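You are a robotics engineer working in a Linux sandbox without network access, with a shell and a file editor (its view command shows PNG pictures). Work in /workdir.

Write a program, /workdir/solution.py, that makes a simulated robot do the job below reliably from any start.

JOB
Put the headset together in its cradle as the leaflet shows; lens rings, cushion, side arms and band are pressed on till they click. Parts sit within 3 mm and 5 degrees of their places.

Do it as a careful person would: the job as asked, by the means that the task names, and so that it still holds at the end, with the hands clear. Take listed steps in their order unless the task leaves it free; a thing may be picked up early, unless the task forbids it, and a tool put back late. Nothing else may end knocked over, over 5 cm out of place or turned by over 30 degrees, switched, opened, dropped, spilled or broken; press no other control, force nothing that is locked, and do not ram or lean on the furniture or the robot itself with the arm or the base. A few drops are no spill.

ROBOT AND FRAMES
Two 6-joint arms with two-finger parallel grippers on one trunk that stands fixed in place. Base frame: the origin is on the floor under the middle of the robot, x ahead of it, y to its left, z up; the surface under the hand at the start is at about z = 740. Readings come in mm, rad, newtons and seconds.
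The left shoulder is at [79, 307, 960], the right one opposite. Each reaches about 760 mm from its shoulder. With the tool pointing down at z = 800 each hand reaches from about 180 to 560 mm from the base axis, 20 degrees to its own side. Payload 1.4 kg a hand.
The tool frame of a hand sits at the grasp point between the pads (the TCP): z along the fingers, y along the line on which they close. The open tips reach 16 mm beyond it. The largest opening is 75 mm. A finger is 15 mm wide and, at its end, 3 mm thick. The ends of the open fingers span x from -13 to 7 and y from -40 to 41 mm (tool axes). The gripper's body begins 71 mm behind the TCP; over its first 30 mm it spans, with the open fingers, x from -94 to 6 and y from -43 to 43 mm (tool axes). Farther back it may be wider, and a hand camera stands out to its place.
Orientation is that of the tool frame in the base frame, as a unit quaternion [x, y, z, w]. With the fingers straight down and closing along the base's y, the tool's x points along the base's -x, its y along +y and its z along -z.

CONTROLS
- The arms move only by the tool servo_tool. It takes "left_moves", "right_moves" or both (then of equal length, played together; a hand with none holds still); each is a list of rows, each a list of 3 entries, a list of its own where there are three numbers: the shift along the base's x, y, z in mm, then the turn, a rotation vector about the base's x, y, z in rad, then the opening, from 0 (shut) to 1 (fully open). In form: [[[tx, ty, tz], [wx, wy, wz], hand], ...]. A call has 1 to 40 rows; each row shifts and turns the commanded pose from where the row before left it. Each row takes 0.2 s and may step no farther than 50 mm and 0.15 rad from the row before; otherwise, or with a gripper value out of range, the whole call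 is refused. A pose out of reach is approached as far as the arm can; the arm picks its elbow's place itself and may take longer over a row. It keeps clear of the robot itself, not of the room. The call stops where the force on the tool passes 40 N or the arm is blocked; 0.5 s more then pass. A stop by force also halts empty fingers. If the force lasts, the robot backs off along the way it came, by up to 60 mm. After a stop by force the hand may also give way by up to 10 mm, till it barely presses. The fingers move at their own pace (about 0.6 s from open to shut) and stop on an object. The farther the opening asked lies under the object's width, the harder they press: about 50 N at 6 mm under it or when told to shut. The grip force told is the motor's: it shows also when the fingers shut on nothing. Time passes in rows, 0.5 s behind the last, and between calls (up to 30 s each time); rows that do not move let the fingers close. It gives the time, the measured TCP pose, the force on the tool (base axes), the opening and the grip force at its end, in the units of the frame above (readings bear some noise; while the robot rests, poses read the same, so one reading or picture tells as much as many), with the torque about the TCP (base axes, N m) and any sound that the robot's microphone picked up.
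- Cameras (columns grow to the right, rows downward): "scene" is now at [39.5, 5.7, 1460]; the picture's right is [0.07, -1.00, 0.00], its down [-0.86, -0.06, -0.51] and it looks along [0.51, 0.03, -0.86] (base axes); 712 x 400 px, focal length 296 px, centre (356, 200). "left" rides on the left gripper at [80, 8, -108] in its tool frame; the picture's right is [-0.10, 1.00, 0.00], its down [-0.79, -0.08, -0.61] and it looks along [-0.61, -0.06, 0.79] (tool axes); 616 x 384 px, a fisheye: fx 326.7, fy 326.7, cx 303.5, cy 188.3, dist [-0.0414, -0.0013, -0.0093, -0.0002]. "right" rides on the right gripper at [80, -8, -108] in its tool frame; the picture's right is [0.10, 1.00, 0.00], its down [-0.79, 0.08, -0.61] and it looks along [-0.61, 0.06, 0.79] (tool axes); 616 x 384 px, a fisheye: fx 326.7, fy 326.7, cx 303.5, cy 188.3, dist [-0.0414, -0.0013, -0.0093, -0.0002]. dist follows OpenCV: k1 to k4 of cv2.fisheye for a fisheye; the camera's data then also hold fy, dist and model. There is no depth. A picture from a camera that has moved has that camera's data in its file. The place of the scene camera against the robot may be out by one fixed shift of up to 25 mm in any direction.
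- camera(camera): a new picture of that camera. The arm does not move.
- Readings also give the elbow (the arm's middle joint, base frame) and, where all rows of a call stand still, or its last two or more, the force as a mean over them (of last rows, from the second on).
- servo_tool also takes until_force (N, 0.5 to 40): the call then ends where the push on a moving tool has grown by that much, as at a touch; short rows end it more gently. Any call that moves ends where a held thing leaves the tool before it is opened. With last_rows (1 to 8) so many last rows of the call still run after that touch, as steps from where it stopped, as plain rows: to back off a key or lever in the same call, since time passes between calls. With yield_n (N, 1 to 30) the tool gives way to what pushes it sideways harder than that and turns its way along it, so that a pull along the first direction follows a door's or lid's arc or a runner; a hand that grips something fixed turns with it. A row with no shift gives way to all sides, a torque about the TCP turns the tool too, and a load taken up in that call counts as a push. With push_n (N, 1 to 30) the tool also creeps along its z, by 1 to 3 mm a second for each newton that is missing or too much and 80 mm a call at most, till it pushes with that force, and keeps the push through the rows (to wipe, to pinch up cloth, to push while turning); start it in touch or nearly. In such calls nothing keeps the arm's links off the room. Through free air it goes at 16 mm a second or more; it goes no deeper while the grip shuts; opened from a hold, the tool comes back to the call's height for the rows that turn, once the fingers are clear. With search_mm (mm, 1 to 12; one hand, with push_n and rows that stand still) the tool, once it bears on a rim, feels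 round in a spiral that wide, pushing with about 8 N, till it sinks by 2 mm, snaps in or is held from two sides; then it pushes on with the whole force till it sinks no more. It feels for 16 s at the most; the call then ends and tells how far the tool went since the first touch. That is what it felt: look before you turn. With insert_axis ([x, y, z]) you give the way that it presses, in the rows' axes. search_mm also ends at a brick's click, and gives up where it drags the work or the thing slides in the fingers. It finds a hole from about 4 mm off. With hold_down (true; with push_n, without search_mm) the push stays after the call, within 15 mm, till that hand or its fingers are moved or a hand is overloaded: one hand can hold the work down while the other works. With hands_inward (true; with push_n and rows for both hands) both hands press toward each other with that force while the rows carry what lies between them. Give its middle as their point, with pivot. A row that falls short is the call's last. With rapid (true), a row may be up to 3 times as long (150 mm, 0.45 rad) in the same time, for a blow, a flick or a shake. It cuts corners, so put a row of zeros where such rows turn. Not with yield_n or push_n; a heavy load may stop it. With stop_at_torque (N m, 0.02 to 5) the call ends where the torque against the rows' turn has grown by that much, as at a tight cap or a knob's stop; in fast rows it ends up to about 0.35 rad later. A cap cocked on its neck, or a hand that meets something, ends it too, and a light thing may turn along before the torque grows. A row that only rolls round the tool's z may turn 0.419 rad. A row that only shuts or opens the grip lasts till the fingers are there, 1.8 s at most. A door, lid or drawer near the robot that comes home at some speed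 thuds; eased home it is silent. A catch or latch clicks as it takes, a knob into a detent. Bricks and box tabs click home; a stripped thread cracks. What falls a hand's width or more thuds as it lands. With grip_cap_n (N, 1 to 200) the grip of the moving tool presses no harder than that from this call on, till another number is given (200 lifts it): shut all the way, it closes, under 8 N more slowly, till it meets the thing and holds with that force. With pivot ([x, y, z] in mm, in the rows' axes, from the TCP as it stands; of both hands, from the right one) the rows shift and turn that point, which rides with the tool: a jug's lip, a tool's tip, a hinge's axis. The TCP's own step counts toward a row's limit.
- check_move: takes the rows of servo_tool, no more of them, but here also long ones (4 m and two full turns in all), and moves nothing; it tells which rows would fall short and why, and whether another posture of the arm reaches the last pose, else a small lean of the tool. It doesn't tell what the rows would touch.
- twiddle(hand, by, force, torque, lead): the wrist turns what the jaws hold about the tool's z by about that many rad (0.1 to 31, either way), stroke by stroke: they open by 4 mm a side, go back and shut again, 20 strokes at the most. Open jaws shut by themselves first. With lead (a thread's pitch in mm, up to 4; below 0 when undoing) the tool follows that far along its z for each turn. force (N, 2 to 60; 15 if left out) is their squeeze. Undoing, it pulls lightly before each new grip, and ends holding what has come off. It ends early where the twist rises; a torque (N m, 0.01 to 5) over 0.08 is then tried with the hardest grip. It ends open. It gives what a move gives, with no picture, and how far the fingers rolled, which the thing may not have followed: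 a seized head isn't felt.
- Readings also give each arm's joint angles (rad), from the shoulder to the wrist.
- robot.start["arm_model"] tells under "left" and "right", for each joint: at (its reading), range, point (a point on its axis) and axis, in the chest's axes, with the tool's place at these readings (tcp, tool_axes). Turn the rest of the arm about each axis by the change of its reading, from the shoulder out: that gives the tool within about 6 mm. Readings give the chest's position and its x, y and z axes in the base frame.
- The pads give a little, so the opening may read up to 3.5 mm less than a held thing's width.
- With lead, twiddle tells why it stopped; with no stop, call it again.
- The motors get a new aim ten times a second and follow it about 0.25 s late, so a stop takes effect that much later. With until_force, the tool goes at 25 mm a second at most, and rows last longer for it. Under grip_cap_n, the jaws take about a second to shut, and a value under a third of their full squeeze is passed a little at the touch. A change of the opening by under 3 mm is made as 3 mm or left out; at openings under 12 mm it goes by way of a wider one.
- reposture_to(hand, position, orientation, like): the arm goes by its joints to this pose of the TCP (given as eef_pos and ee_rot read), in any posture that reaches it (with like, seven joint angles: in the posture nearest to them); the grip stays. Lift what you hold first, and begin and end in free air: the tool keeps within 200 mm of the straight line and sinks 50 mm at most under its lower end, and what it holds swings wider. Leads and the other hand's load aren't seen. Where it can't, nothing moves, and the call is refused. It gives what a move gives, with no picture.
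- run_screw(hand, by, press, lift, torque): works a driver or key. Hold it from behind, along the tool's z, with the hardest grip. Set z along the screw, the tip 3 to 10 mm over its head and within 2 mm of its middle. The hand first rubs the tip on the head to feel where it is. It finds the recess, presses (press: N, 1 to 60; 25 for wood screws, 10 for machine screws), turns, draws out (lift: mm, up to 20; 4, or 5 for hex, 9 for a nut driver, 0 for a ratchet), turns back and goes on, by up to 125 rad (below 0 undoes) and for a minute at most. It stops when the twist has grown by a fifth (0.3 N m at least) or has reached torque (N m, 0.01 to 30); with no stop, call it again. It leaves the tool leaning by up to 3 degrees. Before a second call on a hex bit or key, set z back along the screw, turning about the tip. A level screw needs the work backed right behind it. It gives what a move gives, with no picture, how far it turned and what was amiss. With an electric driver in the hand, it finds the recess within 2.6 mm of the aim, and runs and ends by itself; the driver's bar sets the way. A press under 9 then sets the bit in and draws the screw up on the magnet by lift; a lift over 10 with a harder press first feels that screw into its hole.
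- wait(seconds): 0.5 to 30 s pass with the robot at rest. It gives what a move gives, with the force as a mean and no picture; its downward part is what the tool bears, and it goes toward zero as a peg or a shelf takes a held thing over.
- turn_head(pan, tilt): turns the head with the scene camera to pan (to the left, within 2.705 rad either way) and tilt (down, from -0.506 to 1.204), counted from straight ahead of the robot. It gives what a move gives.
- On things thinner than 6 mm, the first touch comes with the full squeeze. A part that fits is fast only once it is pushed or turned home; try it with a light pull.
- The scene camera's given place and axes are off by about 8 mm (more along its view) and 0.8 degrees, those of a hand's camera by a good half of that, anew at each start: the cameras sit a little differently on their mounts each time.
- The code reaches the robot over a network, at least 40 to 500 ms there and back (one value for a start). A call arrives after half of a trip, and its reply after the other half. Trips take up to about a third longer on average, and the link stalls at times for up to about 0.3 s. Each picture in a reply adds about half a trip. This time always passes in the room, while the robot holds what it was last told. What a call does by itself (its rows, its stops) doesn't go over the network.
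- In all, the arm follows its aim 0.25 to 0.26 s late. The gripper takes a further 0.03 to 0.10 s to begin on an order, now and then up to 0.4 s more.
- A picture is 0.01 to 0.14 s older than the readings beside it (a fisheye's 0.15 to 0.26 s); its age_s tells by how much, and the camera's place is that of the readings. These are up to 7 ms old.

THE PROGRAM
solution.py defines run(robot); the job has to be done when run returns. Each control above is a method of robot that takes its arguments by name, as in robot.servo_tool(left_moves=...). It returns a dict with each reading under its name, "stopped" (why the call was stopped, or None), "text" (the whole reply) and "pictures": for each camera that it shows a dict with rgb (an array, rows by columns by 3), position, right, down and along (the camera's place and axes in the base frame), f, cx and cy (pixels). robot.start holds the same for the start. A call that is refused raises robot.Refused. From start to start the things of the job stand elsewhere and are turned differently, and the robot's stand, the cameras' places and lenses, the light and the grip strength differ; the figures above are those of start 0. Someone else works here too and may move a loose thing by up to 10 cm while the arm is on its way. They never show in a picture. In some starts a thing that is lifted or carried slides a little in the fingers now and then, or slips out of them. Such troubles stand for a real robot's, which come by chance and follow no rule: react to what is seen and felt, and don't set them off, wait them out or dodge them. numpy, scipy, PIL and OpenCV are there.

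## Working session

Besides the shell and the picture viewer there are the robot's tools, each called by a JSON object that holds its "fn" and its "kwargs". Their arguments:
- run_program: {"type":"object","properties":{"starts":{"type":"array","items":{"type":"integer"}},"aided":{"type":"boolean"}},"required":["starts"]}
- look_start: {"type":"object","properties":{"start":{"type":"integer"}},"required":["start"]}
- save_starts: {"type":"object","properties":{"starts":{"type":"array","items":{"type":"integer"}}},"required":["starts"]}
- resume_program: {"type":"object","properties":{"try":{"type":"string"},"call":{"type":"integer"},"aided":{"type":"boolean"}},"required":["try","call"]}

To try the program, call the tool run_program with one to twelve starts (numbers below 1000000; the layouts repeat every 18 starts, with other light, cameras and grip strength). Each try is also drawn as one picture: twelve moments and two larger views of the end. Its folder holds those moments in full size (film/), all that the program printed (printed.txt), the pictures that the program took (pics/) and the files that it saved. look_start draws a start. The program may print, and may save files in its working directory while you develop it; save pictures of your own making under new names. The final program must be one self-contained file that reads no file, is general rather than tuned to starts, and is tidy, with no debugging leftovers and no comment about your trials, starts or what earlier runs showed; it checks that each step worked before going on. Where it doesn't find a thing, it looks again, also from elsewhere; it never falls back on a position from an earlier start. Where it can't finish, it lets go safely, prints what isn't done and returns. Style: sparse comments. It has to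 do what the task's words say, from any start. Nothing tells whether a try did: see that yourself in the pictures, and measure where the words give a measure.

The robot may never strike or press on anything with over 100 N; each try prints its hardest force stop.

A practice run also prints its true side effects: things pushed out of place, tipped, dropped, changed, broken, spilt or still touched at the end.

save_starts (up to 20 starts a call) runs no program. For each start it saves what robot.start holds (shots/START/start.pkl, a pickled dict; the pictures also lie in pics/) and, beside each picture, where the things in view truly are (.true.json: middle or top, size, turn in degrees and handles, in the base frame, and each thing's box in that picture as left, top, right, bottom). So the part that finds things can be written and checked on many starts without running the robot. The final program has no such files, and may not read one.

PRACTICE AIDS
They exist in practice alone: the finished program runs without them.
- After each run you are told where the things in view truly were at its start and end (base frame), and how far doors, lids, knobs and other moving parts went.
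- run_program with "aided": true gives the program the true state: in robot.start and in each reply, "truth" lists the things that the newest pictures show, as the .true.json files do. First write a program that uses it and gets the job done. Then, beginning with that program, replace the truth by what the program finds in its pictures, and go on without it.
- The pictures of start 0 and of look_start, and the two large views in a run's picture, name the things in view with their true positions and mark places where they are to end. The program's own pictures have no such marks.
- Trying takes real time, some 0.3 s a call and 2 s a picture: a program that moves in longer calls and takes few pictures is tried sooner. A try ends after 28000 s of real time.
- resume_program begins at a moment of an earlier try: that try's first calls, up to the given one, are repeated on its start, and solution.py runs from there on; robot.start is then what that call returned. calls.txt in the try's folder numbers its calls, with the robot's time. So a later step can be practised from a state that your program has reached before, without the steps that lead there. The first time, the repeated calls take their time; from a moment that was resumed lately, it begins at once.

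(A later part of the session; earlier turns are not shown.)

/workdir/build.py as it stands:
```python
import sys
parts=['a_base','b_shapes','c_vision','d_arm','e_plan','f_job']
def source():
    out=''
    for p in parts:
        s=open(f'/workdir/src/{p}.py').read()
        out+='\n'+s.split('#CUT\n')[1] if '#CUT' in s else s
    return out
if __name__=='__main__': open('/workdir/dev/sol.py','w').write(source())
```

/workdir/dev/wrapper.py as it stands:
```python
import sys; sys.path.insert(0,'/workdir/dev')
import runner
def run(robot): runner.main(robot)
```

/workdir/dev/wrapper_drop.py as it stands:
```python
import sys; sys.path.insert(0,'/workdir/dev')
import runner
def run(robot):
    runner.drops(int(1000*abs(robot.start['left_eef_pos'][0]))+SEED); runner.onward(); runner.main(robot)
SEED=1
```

```bash
cd /workdir && ls && wc -l src/* && cat build.py && cat dev/wrapper.py && cat dev/wrapper_drop.py
```

```text
build.py
dev
nt
nv
pics
runs
shots
solution.py
src
src_023
start0
      0 src/__pycache__
    129 src/a_base.py
    227 src/b_shapes.py
    407 src/c_vision.py
    308 src/d_arm.py
    125 src/e_plan.py
    823 src/f_job.py
   2019 totalwc: src/__pycache__: Is a directory
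```

```bash
cd /workdir && cat src/a_base.py src/b_shapes.py
```

```text
"""Puts the headset together in its cradle: lens rings, spacer, cushion, side arms, band."""
import re
from collections import defaultdict, namedtuple
from itertools import chain, product

import cv2
import numpy as np
from scipy.linalg import block_diag
from scipy.spatial.transform import Rotation

TABLE = 740.0
UP = np.array([0, 0, 1.])
DEG = np.pi / 180
SCALE = np.repeat([1, 100], 3)


class Trouble(Exception):
    pass


class Dropped(Trouble):
    pass


def note(*args):
    pass


# ---------------------------------------------------------------- poses

def unit(v):
    return v / np.maximum(np.linalg.norm(v, axis=-1, keepdims=True), 1e-12)


def norm(v):
    return np.linalg.norm(v, axis=-1)


def shift(x, y=None, z=None):
    p = np.asarray(x, float) if y is None else np.stack(np.broadcast_arrays(x, y, z), -1)
    T = np.zeros(p.shape[:-1] + (4, 4)) + np.eye(4)
    T[..., :3, 3] = p
    return T


def turn(axis, angle):
    i, j = {'x': (1, 2), 'y': (2, 0), 'z': (0, 1)}[axis]
    T = np.zeros(np.shape(angle) + (4, 4)) + np.eye(4)
    T[..., i, i] = T[..., j, j] = np.cos(angle)
    T[..., j, i] = np.sin(angle)
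    T[..., i, j] = -np.sin(angle)
    return T


def pose(position, rotation):
    T = shift(position)
    T[..., :3, :3] = rotation.as_matrix()
    return T


def inv(T):
    return np.linalg.inv(T)


def apply(T, points):
    return points @ np.swapaxes(T[..., :3, :3], -1, -2) + (T[:3, 3] if T.ndim == 2 else T[..., None, :3, 3])


def gap(A, B):
    """The shift and the turn, in base axes, that take pose A to pose B."""
    R = B[..., :3, :3] @ np.swapaxes(A[..., :3, :3], -1, -2)
    return np.concatenate([B[..., :3, 3] - A[..., :3, 3], Rotation.from_matrix(R).as_rotvec()], -1)


def nudge(T, e):
    out = shift(T[..., :3, 3] + e[..., :3])
    out[..., :3, :3] = Rotation.from_rotvec(e[..., 3:]).as_matrix() @ T[..., :3, :3]
    return out


def turned(covariance, T):
    R = block_diag(T[:3, :3], T[:3, :3])
    return R @ covariance @ R.T


def spread(mm, degrees, T=np.eye(4)):
    """Covariance of a pose, from its deviations along and about the axes of T."""
    return turned(np.diag(np.r_[np.broadcast_to(mm, 3), np.broadcast_to(degrees, 3) * DEG] ** 2), T)


# ---------------------------------------------------------------- kinematics

UPPER, FORE, KINK, JUT, DROP = 264.0, 252.2, 0.2402, 20.0, 73.8
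TOOL = turn('y', np.pi) @ shift(44.4, 0, 166.5)
LOW = np.array([-1.7, -1.536, KINK, -1.536, -1.536, -2.059])
HIGH = np.array([1.7, 2.059, 3.05, 1.536, 1.536, 2.059])


def links(q):
    """Frames of the six joints and the tool, from the shoulder; q is signed alike for both arms."""
    frames = [turn('z', q[..., 0])]
    for reach, axis, angle in [(shift(JUT, 0, 0), 'y', q[..., 1]), (shift(0, 0, UPPER), 'y', q[..., 2] - KINK),
                               (shift(0, 0, FORE), 'y', q[..., 3] + KINK - np.pi),
                               (shift(0, 0, -DROP), 'x', q[..., 4]), (np.eye(4), 'z', q[..., 5])]:
        frames.append(frames[-1] @ reach @ turn(axis, angle))
    return frames + [frames[-1] @ TOOL]


def joints(T):
    """Inverse of links; out of reach, the elbow angle comes out under its limit."""
    W = T @ inv(TOOL)
    az = np.arctan2(W[..., 1, 3], W[..., 0, 3])
    W = turn('z', -az) @ W
    pitch = np.arctan2(W[..., 0, 2], W[..., 2, 2])
    x, z = W[..., 0, 3] + DROP * np.sin(pitch) - JUT, W[..., 2, 3] + DROP * np.cos(pitch)
    c = (x * x + z * z - UPPER ** 2 - FORE ** 2) / (2 * UPPER * FORE)
    bend = np.arccos(np.clip(c, -1, 1))
    lift = np.arctan2(x, z) - np.arctan2(FORE * np.sin(bend), UPPER + FORE * np.cos(bend))
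    return np.stack([az, lift, bend + KINK - np.maximum(c - 1, 0), np.pi + pitch - lift - bend - KINK,
                     -np.arcsin(np.clip(W[..., 1, 2], -1, 1)), np.arctan2(W[..., 1, 0], W[..., 1, 1])], -1)


def jacobian(q):
    frames = links(q)
    columns = []
    for F, k in zip(frames, (2, 1, 1, 1, 0, 2)):
        axis = F[..., :3, k]
        columns.append(np.concatenate([np.cross(axis, frames[-1][..., :3, 3] - F[..., :3, 3]), axis], -1))
    return np.stack(columns, -1)
from a_base import *
#CUT

# ---------------------------------------------------------------- shapes

# Each paint: its typical colour and the broad tone it belongs to.
TONES = ['table', 'white', 'dark', 'wood', 'orange', 'blue', 'other']
PAINTS = dict(table=((100, 160, 160), 'table'), white=((205, 208, 220), 'white'), face=((55, 55, 62), 'dark'),
              barrel=((80, 84, 98), 'dark'), lens=((35, 60, 105), 'other'), wood=((185, 155, 110), 'wood'),
              black=((28, 28, 33), 'dark'), orange=((205, 115, 45), 'orange'), blue=((30, 100, 175), 'blue'),
              foam=((85, 88, 100), 'dark'), grey=((110, 115, 125), 'other'), steel=((90, 95, 100), 'other'),
              paper=((210, 210, 212), 'white'))
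PAINT_RGB = np.array([rgb for rgb, _ in PAINTS.values()], float)
PAINT_TONE = np.array([TONES.index(tone) for _, tone in PAINTS.values()])


def loft(loops, paint, tube=False):
    """A solid through counter-clockwise loops. Several paints go to the bands in turn, then to the two caps."""
    V = np.array(loops, float)
    m, n = V.shape[:2]
    V = V.reshape(-1, 3)
    bands = m if tube else m - 1
    paints = paint.split() if ' ' in paint else [paint] * (bands + 2)
    faces = []
    for i in range(bands):
        for j in range(n):
            a, b, c, d = i * n + j, i * n + (j + 1) % n, (i + 1) % m * n + (j + 1) % n, (i + 1) % m * n + j
            faces += [(a, b, c, paints[i]), (a, c, d, paints[i])]
    if not tube:
        V = np.vstack([V, V[:n].mean(0), V[-n:].mean(0)])
        for j in range(n):
            faces += [(m * n, (j + 1) % n, j, paints[-2]),
                      (m * n + 1, (m - 1) * n + j, (m - 1) * n + (j + 1) % n, paints[-1])]
    return V, np.array([f[:3] for f in faces]), np.array([list(PAINTS).index(f[3]) for f in faces])


def level(loop, z, middle=(0, 0)):
    return np.c_[loop + middle, np.full(len(loop), z)]


def oblong(a, b, r=0., n=3):
    corners = np.array([(1, -1), (1, 1), (-1, 1), (-1, -1)])
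    if not r:
        return corners * [a, b]
    t = (np.arange(-1, 3)[:, None] + np.linspace(0, 1, n)) * np.pi / 2
    return (corners[:, None] * [a - r, b - r] + r * np.stack([np.cos(t), np.sin(t)], -1)).reshape(-1, 2)


def grow(loop, d):
    e = unit(np.roll(loop, -1, 0) - loop)
    n = np.c_[e[:, 1], -e[:, 0]]
    m = np.roll(n, 1, 0)
    return loop + d * (n + m) / (1 + (n * m).sum(1))[:, None]


def brick(a, b, z0, z1, paint, middle=(0, 0)):
    return loft([level(oblong(a, b), z, middle) for z in (z0, z1)], paint)


def lathe(profile, paint, middle=(0, 0), tube=False, n=32):
    t = np.arange(n) * 2 * np.pi / n
    return loft([level(r * np.c_[np.cos(t), np.sin(t)], z, middle) for r, z in profile], paint, tube)


def pillow(a, b, z0, z1, r, paint):
    t = np.radians([-90, -60, -30, 0, 0, 30, 60, 90])
    heights = np.repeat([z0 + r, z1 - r], 4) + r * np.sin(t)
    return loft([level(oblong(a - r + c, b - r + c, c + 0.01, 4), z) for c, z in zip(r * np.cos(t), heights)], paint)


def goggle(a, b, r, mouth, apex, depth):
    return np.vstack([oblong(a, b, r, 7), [(-mouth, -b), (-apex, -depth), (apex, -depth), (mouth, -b)]])


RIM = goggle(81, 45, 27.9, 23, 4.75, 22.1)
FACE, LENS, PIN, SOCKET, PLUG, TONGUE = 54.0, (32.0, 10.0), 66.0, 94.1, 24.6, 94.8


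def rim(profile, paint):
    return loft([level(grow(RIM, d), z) for d, z in profile], paint, True)


def eyelets(h, paint):
    return [lathe([(8, 0), (8, h), (2.9, h), (2.9, 0)], f'{paint} {paint} black {paint}', (x, 0), True, 16)
            for x in (-PIN, PIN)]


def visor_solids():
    face = goggle(80, 43.9, 26.9, 23.5, 5.5, 20.9)
    solids = [loft([level(grow(face, 2.53), 16.5), level(grow(face, 2.53), FACE), level(face, FACE + 0.05)],
                   'white white white face')]
    for s in (-1, 1):
        outer, hole, at = oblong(8, 14.05), oblong(4, 10), (s * SOCKET, 0)
        solids += [lathe([(19.5, FACE), (19.5, 61.6), (17.9, 63.2), (16, 63.2)], 'face barrel barrel face lens',
                         (s * LENS[0], LENS[1])),
                   lathe([(2.4, FACE), (2.4, 72), (1, 75)], 'steel', (s * PIN, 0), n=8),
                   loft([level(outer, 22.1, at), level(outer, 54.3, at), level(hole, 54.3, at), level(hole, 25, at)],
                        'white white steel white steel'),
                   brick(3, 11, 22.1, 51, 'white', (s * 84, 0))]
    return solids


def side_arm_solids():
    body, tongue = oblong(4.4, 12.07, 2.7), oblong(2.36, 7.07)
    end = grow(body, -1.2)
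    return [brick(3.5, 9, 0, PLUG, 'black'),
            loft([level(end, PLUG), level(body, PLUG + 1.5), level(body, TONGUE - 1.5), level(end, TONGUE)], 'white'),
            loft([level(tongue, TONGUE), level(tongue, 121), level(grow(tongue, -0.7), 123)], 'grey')]


def band_solids():
    t = np.linspace(0, np.pi, 25)
    arch = np.c_[94.4 * np.sign(np.cos(t)) * np.abs(np.cos(t)) ** 1.036, 32.4 + 56.3 * np.abs(np.sin(t)) ** 1.036]
    arch = np.vstack([[94.4, 27], arch, [-94.4, 27]])
    along = unit(np.gradient(arch, axis=0))
    strap = [[(x + a * dz, b, z - a * dx) for a, b in oblong(2.1, 11.2)] for (x, z), (dx, dz) in zip(arch, along)]
    return [loft(strap, 'white'), pillow(36.3, 21.3, 82.65, 108.5, 7.1, 'white'),
            pillow(39.6, 23.45, 69.3, 81.9, 4.35, 'foam')] + \
        [brick(6.6, 11.06, 0, 30, 'white', (x, 0)) for x in (-94.4, 94.4)]


def moved(solid, T):
    V, F, paints = solid
    return apply(T, V), F if np.linalg.det(T) > 0 else F[:, ::-1], paints


# Sections of a finger: z, back edge, inner face, outer face.
FINGER = np.array([(-62.5, -87, 14.4, 24.1), (-49.2, -64.6, 3.8, 23.5), (-11.3, -27.8, 0.65, 7.6), (15.3, -5.6, 0, 2.8)])
MIRROR = np.diag([1., -1, 1, 1])


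def hand_solids(width, sign):
    finger = loft([[(6.6, inner, z), (6.6, outer, z), (back, inner + 2.5, z), (back, inner, z)]
                   for z, back, inner, outer in FINGER], 'face')
    finger = moved(finger, shift(0, width / 2, 0))
    return [finger, moved(finger, MIRROR), brick(9, 30, -72, -63, 'face', (-1.4, sign * (width / 2 - 5))),
            brick(45, 45, -150, -66, 'face', (-48, 0))]


class Mesh:
    """Triangles, with points spaced along all edges that can show in a picture."""

    def __init__(self, solids, step=2.5):
        offsets = np.cumsum([0] + [len(V) for V, _, _ in solids])
        self.V = np.vstack([V for V, _, _ in solids])
        self.F = np.vstack([F + k for (_, F, _), k in zip(solids, offsets)])
        self.paint = np.concatenate([paints for _, _, paints in solids])
        self.first = np.cumsum([0] + [len(F) for _, F, _ in solids])
        corners = self.V[self.F]
        self.N = unit(np.cross(corners[:, 1] - corners[:, 0], corners[:, 2] - corners[:, 0]))
        side = {(a, b): i for i, f in enumerate(self.F.tolist()) for a, b in zip(f, f[1:] + f[:1])}
        a, b, i, j = np.array([(a, b, i, side[b, a]) for (a, b), i in side.items() if a < b]).T
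        bend, seam = (self.N[i] * self.N[j]).sum(1), self.paint[i] != self.paint[j]
        count = np.maximum(1, np.rint(norm(self.V[a] - self.V[b]) / step)).astype(int) * ((bend < 0.9995) | seam)
        t = np.concatenate([(np.arange(n) + 0.5) / n for n in count if n])[:, None]
        a, b, self.left, self.right, self.sharp = (np.repeat(x, count) for x in (a, b, i, j, (bend < 0.5) | seam))
        self.P, self.D = self.V[a] * (1 - t) + self.V[b] * t, unit(self.V[b] - self.V[a])
        self.middle = (self.V.min(0) + self.V.max(0)) / 2


def box(a, b, z0, z1, r=0., middle=(0, 0), T=np.eye(4)):
    return T @ shift(*middle, (z0 + z1) / 2), (a, b, (z1 - z0) / 2, r)


class Kind:
    """A sort of thing: its look, the boxes that hold it, its chief tone and in how many turns it looks the same."""

    def __init__(self, name, solids, boxes, tone, turns, step=2.5):
        self.name, self.solids, self.boxes, self.tone, self.turns = name, solids, boxes, tone, turns
        self.mesh = Mesh(solids, step)
        self.alike = turn('z', np.arange(turns) * 2 * np.pi / turns)
        self.flip = shift(0, 0, 2 * self.mesh.middle[2]) @ turn('y', np.pi)


LEAN = shift(0, -96.5, 0) @ turn('x', -0.49)
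VISOR = Kind('visor', visor_solids(),
             [box(83, 47, 0, FACE, 29), box(102, 14, 0, FACE)] + [box(3, 3, FACE, 75.5, 3, (x, 0)) for x in (-PIN, PIN)] +
             [box(19, 19, FACE, 63, 19, (x, LENS[1])) for x in (-LENS[0], LENS[0])],
             'white', 1)
CRADLE = Kind('cradle', [brick(114.9, 69.8, 0.3, 11.7, 'wood')] +
              [brick(10.4, 5.7, 11.7, 31, 'face', (x, y)) for x in (-40, 40) for y in (-53.7, 53.7)],
              [box(115, 70, 0, 12), box(51, 60, 0, 31)], 'wood', 1)
FULL_CRADLE = Kind('cradle', CRADLE.solids + VISOR.solids, [], 'wood', 1)
RING = Kind('lens ring', [lathe([(23.4, 0), (23.4, 14.2), (20, 14.2), (20, 0)], 'blue blue lens blue', tube=True, n=40)],
            [box(23.5, 23.5, 0, 15, 23.5)], 'blue', 24)
SPACER = Kind('spacer', [rim([(0, 0), (0, 11.8), (-7.1, 11.8), (-7.1, 0)], 'orange')] + eyelets(11.2, 'orange'),
              [box(81, 45, 0, 12, 28)], 'orange', 1)
CUSHION = Kind('cushion', [rim([(0.1, 0), (0.1, 7.7), (-7.3, 7.7), (-7.3, 0)], 'black'),
                           rim([(0.1, 7.7), (0.6, 10), (0.6, 23.7), (-3.95, 27.8), (-4.15, 27.8), (-8.7, 23.7),
                                (-8.7, 10), (-7.3, 7.7)], 'foam')] + eyelets(7.3, 'black'),
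               [box(82, 46, 0, 28, 28)], 'dark', 1)
SIDE_ARM = Kind('side arm', side_arm_solids(), [box(4.5, 12, 0, 123)], 'white', 2)
BAND = Kind('band', band_solids(),
            [box(40, 24, 69, 109), box(68, 11, 68, 88)] + [box(17, 11, 0, 73, 0, (x, 0)) for x in (-84, 84)], 'white', 2)
BLOCK = Kind('slotted block', [brick(45, 30, 0, 24, 'wood')], [box(45, 30, 0, 24)], 'wood', 2)
SLOTS = [shift(x, 0, 6) for x in (-22.5, 22.5)]
FULL_BLOCK = Kind('slotted block', BLOCK.solids + [moved(s, T) for T in SLOTS for s in SIDE_ARM.solids], [], 'wood', 2)
REST = Kind('band rest', [brick(108, 30, 0, 8, 'wood')], [box(108, 30, 0, 22)], 'wood', 2, 5)
LEAFLET = Kind('leaflet', [moved(brick(210, 1, 0, 300, 'paper'), LEAN)],
               [box(215, 20, -10, 305, 0, (0, 15), LEAN), box(215, 80, 0, 20, 0, (0, 15))], 'white', 1, 8)


class Body:
    """Something with a pose, which may ride on another body."""

    def __init__(self, kind, local, parent=None):
        self.kind, self.mesh, self.local, self.parent = kind, kind and kind.mesh, local, parent

    @property
    def pose(self):
        return self.local if self.parent is None else self.parent.pose @ self.local

    @pose.setter
    def pose(self, T):
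        self.local = T if self.parent is None else inv(self.parent.pose) @ T

    @property
    def middle(self):
        return apply(self.pose, self.mesh.middle)

    def ride(self, parent):
        T = self.pose
        self.parent = parent
        self.pose = T

    def chain(self):
        return [self] + (self.parent.chain() if self.parent else [])
```

```bash
cd /workdir && cat src/c_vision.py
```

```text
from b_shapes import *
#CUT

# ---------------------------------------------------------------- vision

# Mean and deviation of each tone in log red/green, log blue/green and log brightness against the table.
TONE_MEAN = np.array([(-0.44, 0, -0.1), (-0.06, -0.01, 0.15), (-0.09, 0.06, -0.95), (0.11, -0.29, -0.05),
                      (0.42, -0.58, -0.05), (-0.72, 0.37, -0.15)], np.float32)
TONE_SD = np.array([(0.08, 0.04, 0.25), (0.06, 0.04, 0.22), (0.06, 0.045, 0.4), (0.055, 0.05, 0.3),
                    (0.13, 0.17, 0.35), (0.2, 0.1, 0.35)], np.float32)


class Picture:
    def __init__(self, data, eye):
        self.eye, self.f, self.k = eye, data['f'], data.get('dist')
        self.c = np.array([data['cx'], data['cy']])
        self.size = np.array(data['rgb'].shape[1::-1])
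        self.image = cv2.GaussianBlur(data['rgb'].astype(np.float32), (0, 0), 0.7)
        self.tone_maps, self.hand = None, []

    def keep(self):
        """Fixes the camera, and the hand that it rides on, where they now are."""
        hand = Body(None, self.eye.parent.pose)
        hand.mesh = self.eye.parent.mesh
        self.eye, self.hand = Body(None, self.eye.local, hand), [hand] if hand.mesh else []
        return self

    def radius(self, t):
        k, s = self.k, t * t
        return t * (1 + s * (k[0] + s * (k[1] + s * (k[2] + s * k[3]))))

    def project(self, points):
        P = apply(inv(self.eye.pose), points)
        if self.k is None:
            return self.c + self.f * P[..., :2] / np.maximum(P[..., 2:], 1e-3)
        r = np.maximum(norm(P[..., :2]), 1e-9)[..., None]
        return self.c + self.f * self.radius(np.minimum(np.arctan2(r, P[..., 2:]), 1.35)) * P[..., :2] / r

    def slopes(self, points):
        """Where points show, and how that changes as they move along x, y and z."""
        uv = self.project(points)
        return uv, np.stack([self.project(points + 0.1 * e) - uv for e in np.eye(3)], -1) * 10

    def rays(self, uv):
        m = (uv - self.c) / self.f
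        r = np.maximum(norm(m), 1e-9)[..., None]
        angles = np.linspace(0, 1.35, 400)
        t = np.arctan(r) if self.k is None else np.interp(r, self.radius(angles), angles)
        return np.concatenate([np.sin(t) * m / r, np.cos(t)], -1) @ self.eye.pose[:3, :3].T

    def inside(self, uv, border=4):
        return (uv > border).all(-1) & (uv < self.size - 1 - border).all(-1)

    def pixel(self, uv):
        uv = np.clip(np.rint(uv).astype(int), 0, self.size - 1)
        return uv[..., 1], uv[..., 0]

    def features(self):
        log = np.log(self.image + 12)
        x = np.stack([log[..., 0] - log[..., 1], log[..., 2] - log[..., 1], log.max(-1)], -1)
        teal = (x[..., 0] < -0.2) & (np.abs(x[..., 1]) < 0.15)
        x[..., 1:] -= np.median(x[teal], 0)[1:] if teal.mean() > 0.03 else (0, 5.1)
        return x

    def tones(self):
        """For each tone, how well each pixel agrees with it; nil at the picture's border."""
        if self.tone_maps is None:
            z = (self.features()[None] - TONE_MEAN[:, None, None]) / TONE_SD[:, None, None]
            self.tone_maps = 1 / (1 + ((z * z).sum(-1) / 8) ** 3)
            self.tone_maps[:, [0, -1]] = self.tone_maps[:, :, [0, -1]] = 0
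        return self.tone_maps


def cast(origin, rays, bodies):
    """For each ray: the distance to the first body that it meets, that body's index, and the face."""
    depth, owner, face = np.full(len(rays), np.inf), np.full(len(rays), -1), np.zeros(len(rays), int)
    rays = rays.astype(np.float32)
    for k, body in enumerate(bodies):
        mesh = body.mesh
        corners = (apply(body.pose, mesh.V) - origin)[mesh.F]
        planes = np.cross(np.roll(corners, -1, 1), np.roll(corners, -2, 1))
        det = (corners[:, 0] * planes[:, 0]).sum(1)
        planes, towards = planes.astype(np.float32), unit(corners)
        for a, b in zip(mesh.first, mesh.first[1:]):
            axis = unit(towards[a:b].sum((0, 1)))
            cone = (towards[a:b] @ axis).min()
            near = np.flatnonzero(rays @ axis >= (cone - 1e-5 if cone > 0 else -1))
            if len(near):
                front = a + np.flatnonzero(det[a:b] < 0)
                u, v, w = (rays[near] @ planes[front, i].T for i in range(3))
                r, c = np.nonzero((u <= 0) & (v <= 0) & (w <= 0))
                d = det[front[c]] / np.minimum(u[r, c] + v[r, c] + w[r, c], -1e-9)
                order = np.argsort(-d)
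                order = order[d[order] < depth[near[r[order]]]]
                hit = near[r[order]]
                depth[hit], owner[hit], face[hit] = d[order], k, front[c[order]]
    return depth, owner, face


class Outline:
    """Points on the edges of a body that a picture should show, each with the change of colour across it."""

    def __init__(self, picture, body, scene):
        self.picture, self.body, scene = picture, body, scene + picture.hand
        mesh, T, origin = body.mesh, body.pose, picture.eye.pose[:3, 3]
        sight = apply(inv(T), origin) - mesh.P
        left, right = ((mesh.N[side] * sight).sum(1) > 0 for side in (mesh.left, mesh.right))
        index = np.flatnonzero((left != right) | (left & mesh.sharp))
        P = apply(T, mesh.P[index])
        uv = picture.project(P)
        along, distance = picture.project(P + mesh.D[index] @ T[:3, :3].T) - uv, norm(P - origin)
        keep = picture.inside(uv) & (norm(along) * distance > 0.3 * picture.f)
        keep &= (P - origin) @ picture.eye.pose[:3, 2] > np.maximum(20, 0.6 * distance * (picture.k is not None))
        index, uv, distance, along = index[keep], uv[keep], distance[keep], unit(along[keep])
        across = np.c_[-along[:, 1], along[:, 0]]
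        rays = picture.rays(uv + np.array([-0.3, 0.3, -1.6, 1.6])[:, None, None] * across)
        depth, owner, face = (x.reshape(4, -1) for x in cast(origin, rays.reshape(-1, 3), scene))
        paint, light = np.zeros(depth.shape, int), np.ones(depth.shape)
        for k in np.unique(owner[owner >= 0]):
            other, faces = scene[k], face[owner == k]
            paint[owner == k] = other.mesh.paint[faces]
            light[owner == k] = 0.75 + 0.25 * other.mesh.N[faces] @ other.pose[2, :3]
        colour = PAINT_RGB[paint] * light[..., None]
        step = colour[1] - colour[0]
        seen = (depth[:2].max(0) > distance - 0.6) & (depth[:2].min(0) > distance * (1 - 4 / picture.f) - 1.5)
        own = owner[:2] == scene.index(body)
        seen &= own.any(0) & (norm(step) > 14)
        seen &= norm(colour[3] - colour[2] - step) < 0.5 * norm(step)
        self.points, self.across, self.step = mesh.P[index[seen]], across[seen], step[seen]
        self.open = (owner[:2] < 0).any(0)[seen]
        self.outward = (own[0] * 1. - own[1])[seen]
        self.density = np.minimum(1, picture.f / distance[seen])
        self.colour = np.where(own[0, :, None], colour[0], colour[1])[seen]
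        unshaded = norm(PAINT_RGB[paint[1]] - PAINT_RGB[paint[0]])[seen]
        self.contrast = np.minimum(1, np.minimum(norm(self.step), unshaded + 20) / 70)

    def only(self, keep):
        for name in ('points', 'across', 'step', 'open', 'outward', 'density', 'colour', 'contrast'):
            setattr(self, name, getattr(self, name)[keep])
        return self

    def measure(self, uv, reach):
        """How far across each point the picture's edge lies, and how clear it is."""
        t = np.arange(-reach - 1, reach + 1.01, 0.5)
        along = np.c_[self.across[:, 1], -self.across[:, 0]]
        lines = [(uv[:, None] + t[:, None] * self.across[:, None] + k * along[:, None]).astype(np.float32)
                 for k in (-1, 0, 1)]
        profile = sum(cv2.remap(self.picture.image, line, None, cv2.INTER_CUBIC, borderMode=cv2.BORDER_REPLICATE)
                      for line in lines) / 3
        change, t = profile[:, 2:] - profile[:, :-2], t[1:-1]
        g = np.einsum('ntc,nc->nt', change, unit(self.step))
        g = np.where(self.open[:, None], np.maximum(g, 0.5 * norm(change)), g)
        peak = (g[:, 1:-1] >= g[:, :-2]) & (g[:, 1:-1] > g[:, 2:])
        merit = peak * np.minimum(g[:, 1:-1], 0.3 * norm(self.step)[:, None]) * np.exp(-(t[1:-1] / reach) ** 2)
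        j = merit.argmax(1) + 1
        a, b, c = (g[np.arange(len(j)), j + k] for k in (-1, 0, 1))
        offset = t[j] + 0.25 * (a - c) / np.minimum(a - 2 * b + c, -1e-6)
        return np.clip(offset, -reach, reach), np.clip((b - 2) / 10, 0, 1) * (merit.max(1) > 0)

    def tally(self):
        if not len(self.points):
            return 0, 0
        uv = self.picture.project(apply(self.body.pose, self.points))
        offset, weight = self.measure(uv, 2)
        behind = self.picture.image[self.picture.pixel(uv + 3 * self.outward[:, None] * self.across)]
        contrast = np.minimum(self.contrast, np.where(self.open, np.maximum(norm(behind - self.colour) / 70, 0.25), 1))
        return contrast @ ((np.abs(offset) < 1) * np.minimum(1, 2 * weight)), contrast.sum()

    def levers(self, bodies):
        """Where the points show, and how they move across their edges with the pose of each of these bodies."""
        P = apply(self.body.pose, self.points)
        uv, slopes = self.picture.slopes(P)
        a = np.einsum('ni,nij->nj', self.across, slopes)
        seen, seeing = self.body.chain(), self.picture.eye.chain()
        return uv, np.hstack([((b in seen) - (b in seeing)) * np.c_[a, np.cross(P - b.pose[:3, 3], a)] for b in bodies])


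def support(outlines):
    """The share of the edge points that the pictures bear out, and their number; faint edges count less."""
    found, count = np.sum([(0, 0)] + [o.tally() for o in outlines], 0)
    return found / max(count, 1), count


def jiggle(outlines, body, covariance, start):
    """Tries poses of one body all over its range of doubt, and keeps the one whose edges match best."""
    outlines = [o for o in outlines if len(o.points)]
    rng, root, best = np.random.default_rng(0), np.linalg.cholesky(covariance), np.zeros(6)
    for blur, scale in ((4, 1.3), (2.5, 0.5), (1.5, 0.2)):
        tries = np.vstack([best, best + scale * rng.normal(size=(900, 6))])
        body.pose = start
        moves = nudge(start, tries @ root.T) @ inv(start)
        merit = -0.002 * (tries ** 2).sum(1)
        for o in outlines:
            k = slice(None, None, len(o.points) // 150 + 1)
            P = apply(o.body.pose, o.points[k])
            pixel = o.picture.pixel(o.picture.project(apply(moves if body in o.body.chain() else inv(moves), P)))
            image = cv2.GaussianBlur(o.picture.image, (0, 0), blur)
            change = sum(np.gradient(image, axis=1 - i)[pixel] * o.across[k, i, None] for i in (0, 1))
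            match = (change * o.step[k]).sum(-1) / norm(o.step[k]) ** 2 * 2.5 * blur
            merit += np.clip(match, -0.5, 0.7).mean(1) * len(o.points) / sum(len(x.points) for x in outlines)
        best = tries[merit.argmax()]
    body.pose = nudge(start, root @ best)


class Fit:
    """Moves the bodies in doubt (body: covariance) till the outlines lie on the edges in the pictures."""

    def __init__(self, doubt, start=None):
        self.bodies = sorted(doubt, key=lambda b: len(b.chain()))
        self.prior = [Body(None, start[b] if start else b.local, b.parent) for b in self.bodies]
        self.belief = block_diag(*[inv(doubt[b]) for b in self.bodies])
        self.evidence, self.outlines = 0 * self.belief, []

    def refine(self, outlines, reaches):
        for reach in reaches:
            self.evidence, pull = 0 * self.belief, np.zeros(len(self.belief))
            for o in outlines:
                if len(o.points):
                    uv, J = o.levers(self.bodies)
                    offset, weight = o.measure(uv, reach)
                    weight = weight * o.density / (1 + (offset / (0.3 * reach)) ** 2) / (0.4 * reach) ** 2
                    # Blur and shade may swell or shrink a whole outline, which says nothing about its pose.
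                    swell = weight * o.outward
                    weighted = J.T * weight - np.outer(J.T @ swell, swell) / (swell @ o.outward + 8)
                    self.evidence += weighted @ J
                    pull += weighted @ offset
            off = np.concatenate([gap(p.pose, b.pose) for p, b in zip(self.prior, self.bodies)])
            step = np.linalg.solve(self.evidence + self.belief, pull - self.belief @ off)
            for b, e in zip(self.bodies, step.reshape(-1, 6)):
                b.pose = nudge(b.pose, e)

    def foresee(self, outlines):
        """The evidence that these outlines would give."""
        levers = [o.levers(self.bodies)[1] * (o.contrast * o.density ** 0.5)[:, None] for o in outlines if len(o.points)]
        return sum((J.T @ J / (1 + len(J) / 100) for J in levers), 0 * self.belief)

    def support(self, bodies, pictures=None):
        return support([o for o in self.outlines if o.body in bodies and (pictures is None or o.picture in pictures)])

    def block(self, matrix, body):
        i = 6 * self.bodies.index(body)
        return matrix[i:i + 6, i:i + 6]

    def doubt(self, body):
        return self.block(inv(self.evidence / 4 + self.belief), body)

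    def blur(self, body, points, against):
        """How far (mm) these points of a body may be from where they seem, measured from another body."""
        worst, covariance = 0, inv(self.evidence / 4 + self.belief)
        for P in apply(body.pose, points):
            J = np.hstack([((b in body.chain()) - (b in against.chain())) *
                           np.c_[np.eye(3), np.cross(P - b.pose[:3, 3], np.eye(3))] for b in self.bodies])
            worst = max(worst, np.trace(J @ covariance @ J.T))
        return np.sqrt(worst)

    def lesson(self, body):
        """What the pictures alone say about one body: their weight, and their pull away from its present pose."""
        belief = self.block(self.belief, body)
        weight = inv(self.block(inv(self.evidence + self.belief), body)) - belief
        return weight, belief @ gap(self.prior[self.bodies.index(body)].pose, body.pose)


def align(pictures, targets, scene, doubt, hunts=()):
    """Fits the targets' outlines. A hunt names a body to seek within a wider doubt if some things fit some pictures badly."""
    start = {b: b.local for b in doubt}

    def attempt(doubt):
        fit = Fit(doubt, start)
        fit.refine([Outline(p, b, scene) for p in pictures for b in targets], (7, 5, 4))
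        fit.outlines = [Outline(p, b, scene) for p in pictures for b in targets]
        for least in (0.3, 0.5):
            fit.refine([o for o in fit.outlines if len(o.points) > 9 and support([o])[0] > least], (3 - (least > 0.4), 2))
        merit = sum((share - 0.4) * np.sqrt(count) for share, count in (support([o]) for o in fit.outlines))
        return merit, fit, doubt, {b: b.local for b in doubt}

    best = attempt(doubt)
    for body, wide, views, things in hunts:
        shares = [best[1].support(things, [p]) for p in views]
        if any(share < 0.72 and count > 9 for share, count in shares):
            body.local = start[body]
            jiggle([Outline(p, b, scene) for p in views for b in things], body, wide, body.pose)
            other = attempt({**best[2], body: wide})
            note('     hunt', body.kind and body.kind.name, np.round(shares, 2).tolist(), best[0], other[0])
            best = other if other[0] > best[0] + 0.3 else best
            for b, T in best[3].items():
                b.local = T
    return best[1]


def pattern(body, origin, number):
    """Points on a body and round it, as seen from a place, with their tones and weights."""
    ahead = unit(body.middle - origin)
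    side = unit(np.cross(ahead, [1, 0.1, 0]))
    axes = np.array([side, np.cross(ahead, side), ahead])
    V = (apply(body.pose, body.mesh.V) - origin) @ axes.T
    flat = V[:, :2] / V[:, 2:]
    pitch = np.sqrt(np.ptp(flat, axis=0).prod() / number)
    grid = np.meshgrid(*[np.arange(x.min() - 1.5 * pitch, x.max() + 2 * pitch, pitch) for x in flat.T], [1.])
    rays = unit(np.stack(grid, -1).reshape(-1, 3) @ axes)
    depth, owner, face = cast(origin, rays, [body])
    hit = owner == 0
    total, count = (cv2.blur(np.where(hit, x, 0.).reshape(grid[0].shape), (3, 3)).ravel() for x in (depth, 1))
    tone = np.where(hit, PAINT_TONE[body.mesh.paint[face]], 0)
    use = (count > 0.01) & (tone != TONES.index('other'))
    tone = tone[use]
    weight = (tone > 0) / np.sqrt(np.bincount(tone)[tone])
    weight = 0.65 * weight / weight.sum() + 0.35 * (tone == 0) / (tone == 0).sum()
    return origin + rays[use] * np.where(hit[use], depth[use], total[use] / count[use])[:, None], tone, weight


def scan(picture, kind, lie, spots):
    """Matches the tones of a thing lying near any of these spots on the table; gives (merit, pose), best first."""
    maps = picture.tones().copy()
    own = TONES.index(kind.tone)
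    maps[0] = (1 + maps[0] - maps[own]) / 2

    def match(P, tone, weight, shifts):
        uv, slopes = picture.slopes(P)
        v, u = picture.pixel(uv[..., None, :] + shifts @ np.swapaxes(slopes, -1, -2))
        return weight @ maps[tone[:, None], v, u]

    def square(half, step):
        return np.stack(np.meshgrid(*[np.arange(-half, half + 1, step)] * 2, [0.]), -1).reshape(-1, 3)

    yaws = np.arange(-135, -44, 10) if kind is LEAFLET else np.arange(0, 360 / (kind.turns if abs(lie[2, 2]) > 0.9 else 1), 15)
    turns = turn('z', yaws * DEG)
    P, tone, weight = pattern(Body(kind, lie), 3000 * UP, 100)
    rough, wide, near = [], square(28, 8), square(10, 2.5)
    for spot in spots:
        place = shift(*spot, TABLE)
        points, chief = apply(place @ turns, P), tone == own
        if match(points[::3, chief], tone[chief], np.ones(chief.sum()) / chief.sum(), wide[::3]).max() > 0.2:
            merit = match(points, tone, weight, wide)
            rough += [(m.max(), shift(wide[m.argmax()]) @ place @ T @ lie) for m, T in zip(merit, turns)]
    fine = []
    for _, T in distinct(rough, 20, 0.4)[:12]:
        for a in (-7, 0, 7) if len(turns) > 1 else (0,):
            body = Body(kind, nudge(T, np.r_[0, 0, 0, 0, 0, a * DEG]))
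            merit = match(*pattern(body, picture.eye.pose[:3, 3], 500), near)
            fine.append((merit.max(), shift(near[merit.argmax()]) @ body.pose))
    return distinct(fine, 20, 0.4)


def distinct(found, mm, angle):
    kept = []
    for merit, T in sorted(found, key=lambda x: -x[0])[:200]:
        if all(norm(T[:3, 3] - K[:3, 3]) > mm or norm(gap(T, K)[3:]) > angle for _, K in kept):
            kept.append((merit, T))
    return kept


class Residue:
    """What a picture shows besides the known things: how much better each tone fits each pixel than they do."""

    def __init__(self, picture, known):
        self.picture, self.origin, scene = picture, picture.eye.pose[:3, 3], known + picture.hand
        rays = picture.rays(np.stack(np.meshgrid(*[np.arange(0, n, 2) for n in picture.size]), -1))
        self.depth, owner, face = (x.reshape(rays.shape[:2]) for x in cast(self.origin, rays.reshape(-1, 3), scene))
        expected, maps = np.zeros(owner.shape, int), picture.tones()[:, ::2, ::2]
        for k, body in enumerate(scene):
            expected[owner == k] = len(maps) if body.kind is LEAFLET else PAINT_TONE[body.mesh.paint[face[owner == k]]]
        near = [cv2.dilate(np.float32(expected == t), np.ones((3, 3))) for t in range(len(maps) + 1)]
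        self.gains = self.sharp = maps - (maps * np.maximum(near[:-1], near[-1])).max(0)

    def soften(self, mm, distance):
        sigma, gains = mm * self.picture.f / distance / 2, np.maximum(self.sharp, self.sharp * min(1, 3 / mm) ** 2)
        self.gains = np.array([cv2.GaussianBlur(gain, (0, 0), sigma) for gain in gains])
        self.gains[:, [0, -1]] = self.gains[:, :, [0, -1]] = 0

    def gain(self, points, tones, slack):
        v, u = (x // 2 for x in self.picture.pixel(self.picture.project(points)))
        return self.gains[tones, v, u] * (norm(points - self.origin) < self.depth[v, u] + slack)


def seek(views, kind, middle, reach):
    """The likeliest poses, at any tilt, of a thing that shows in these residues within some reach of a place."""
    rng, mesh = np.random.default_rng(0), kind.mesh
    corners, tones = mesh.V[mesh.F] - mesh.middle, PAINT_TONE[mesh.paint]
    area = norm(np.cross(corners[:, 1] - corners[:, 0], corners[:, 2] - corners[:, 0])) * (tones != TONES.index('other'))
    faces = np.searchsorted(np.cumsum(area), (np.arange(150) + 0.5) / 150 * area.sum())
    points = np.einsum('ni,nij->nj', rng.dirichlet([1, 1, 1], len(faces)), corners[faces])
    size = norm(points).mean()

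    def soften(mm):
        for view in views:
            view.soften(mm, norm(np.r_[middle, TABLE] - view.origin))

    def merit(T, mm):
        P, N = apply(T, points), mesh.N[faces] @ np.swapaxes(T[:, :3, :3], 1, 2)
        gains = [view.gain(P, tones[faces], 3 + mm) * np.maximum((unit(view.origin - P) * N).sum(-1), 0) for view in views]
        return 4 * np.mean(gains, (0, 2)) - (np.maximum(TABLE - P[..., 2].min(1), 0) / (10 + 5 * mm)) ** 2

    soften(0.6 * size)
    spots = rng.uniform(np.r_[np.maximum(middle - reach, (250, -700)), TABLE + 5],
                        np.r_[np.minimum(middle + reach, (850, 750)), TABLE + 110], (40000, 3))
    spots = spots[np.argsort(-sum(view.gain(spots, TONES.index(kind.tone), size) for view in views))[:1500]]
    T = pose(np.tile(spots, (4, 1)), Rotation.random(6000, random_state=0))
    for mm, keep, tries in ((12, 500, 8), (7, 200, 12), (4, 80, 30), (2, 40, 40), (1, 30, 40)):
        soften(mm)
        T = T[np.argsort(-merit(T, mm))[:keep]]
        for scale in (1, 0.8, 0.6, 0.4):
            steps = rng.normal(size=(tries, keep, 6)) * scale * mm * np.repeat([1, 1.3 / size], 3)
            steps[0] = 0
            T = nudge(np.tile(T, (tries, 1, 1)), steps.reshape(-1, 6)).reshape(tries, keep, 4, 4)
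            T = T[np.array([merit(row, mm) for row in T]).argmax(0), np.arange(keep)]
    found = distinct(zip(merit(T, 1), T), 10, 0.3 if kind.turns < 3 else np.inf)
    return [(merit, T @ shift(-mesh.middle)) for merit, T in found[:4]]
```

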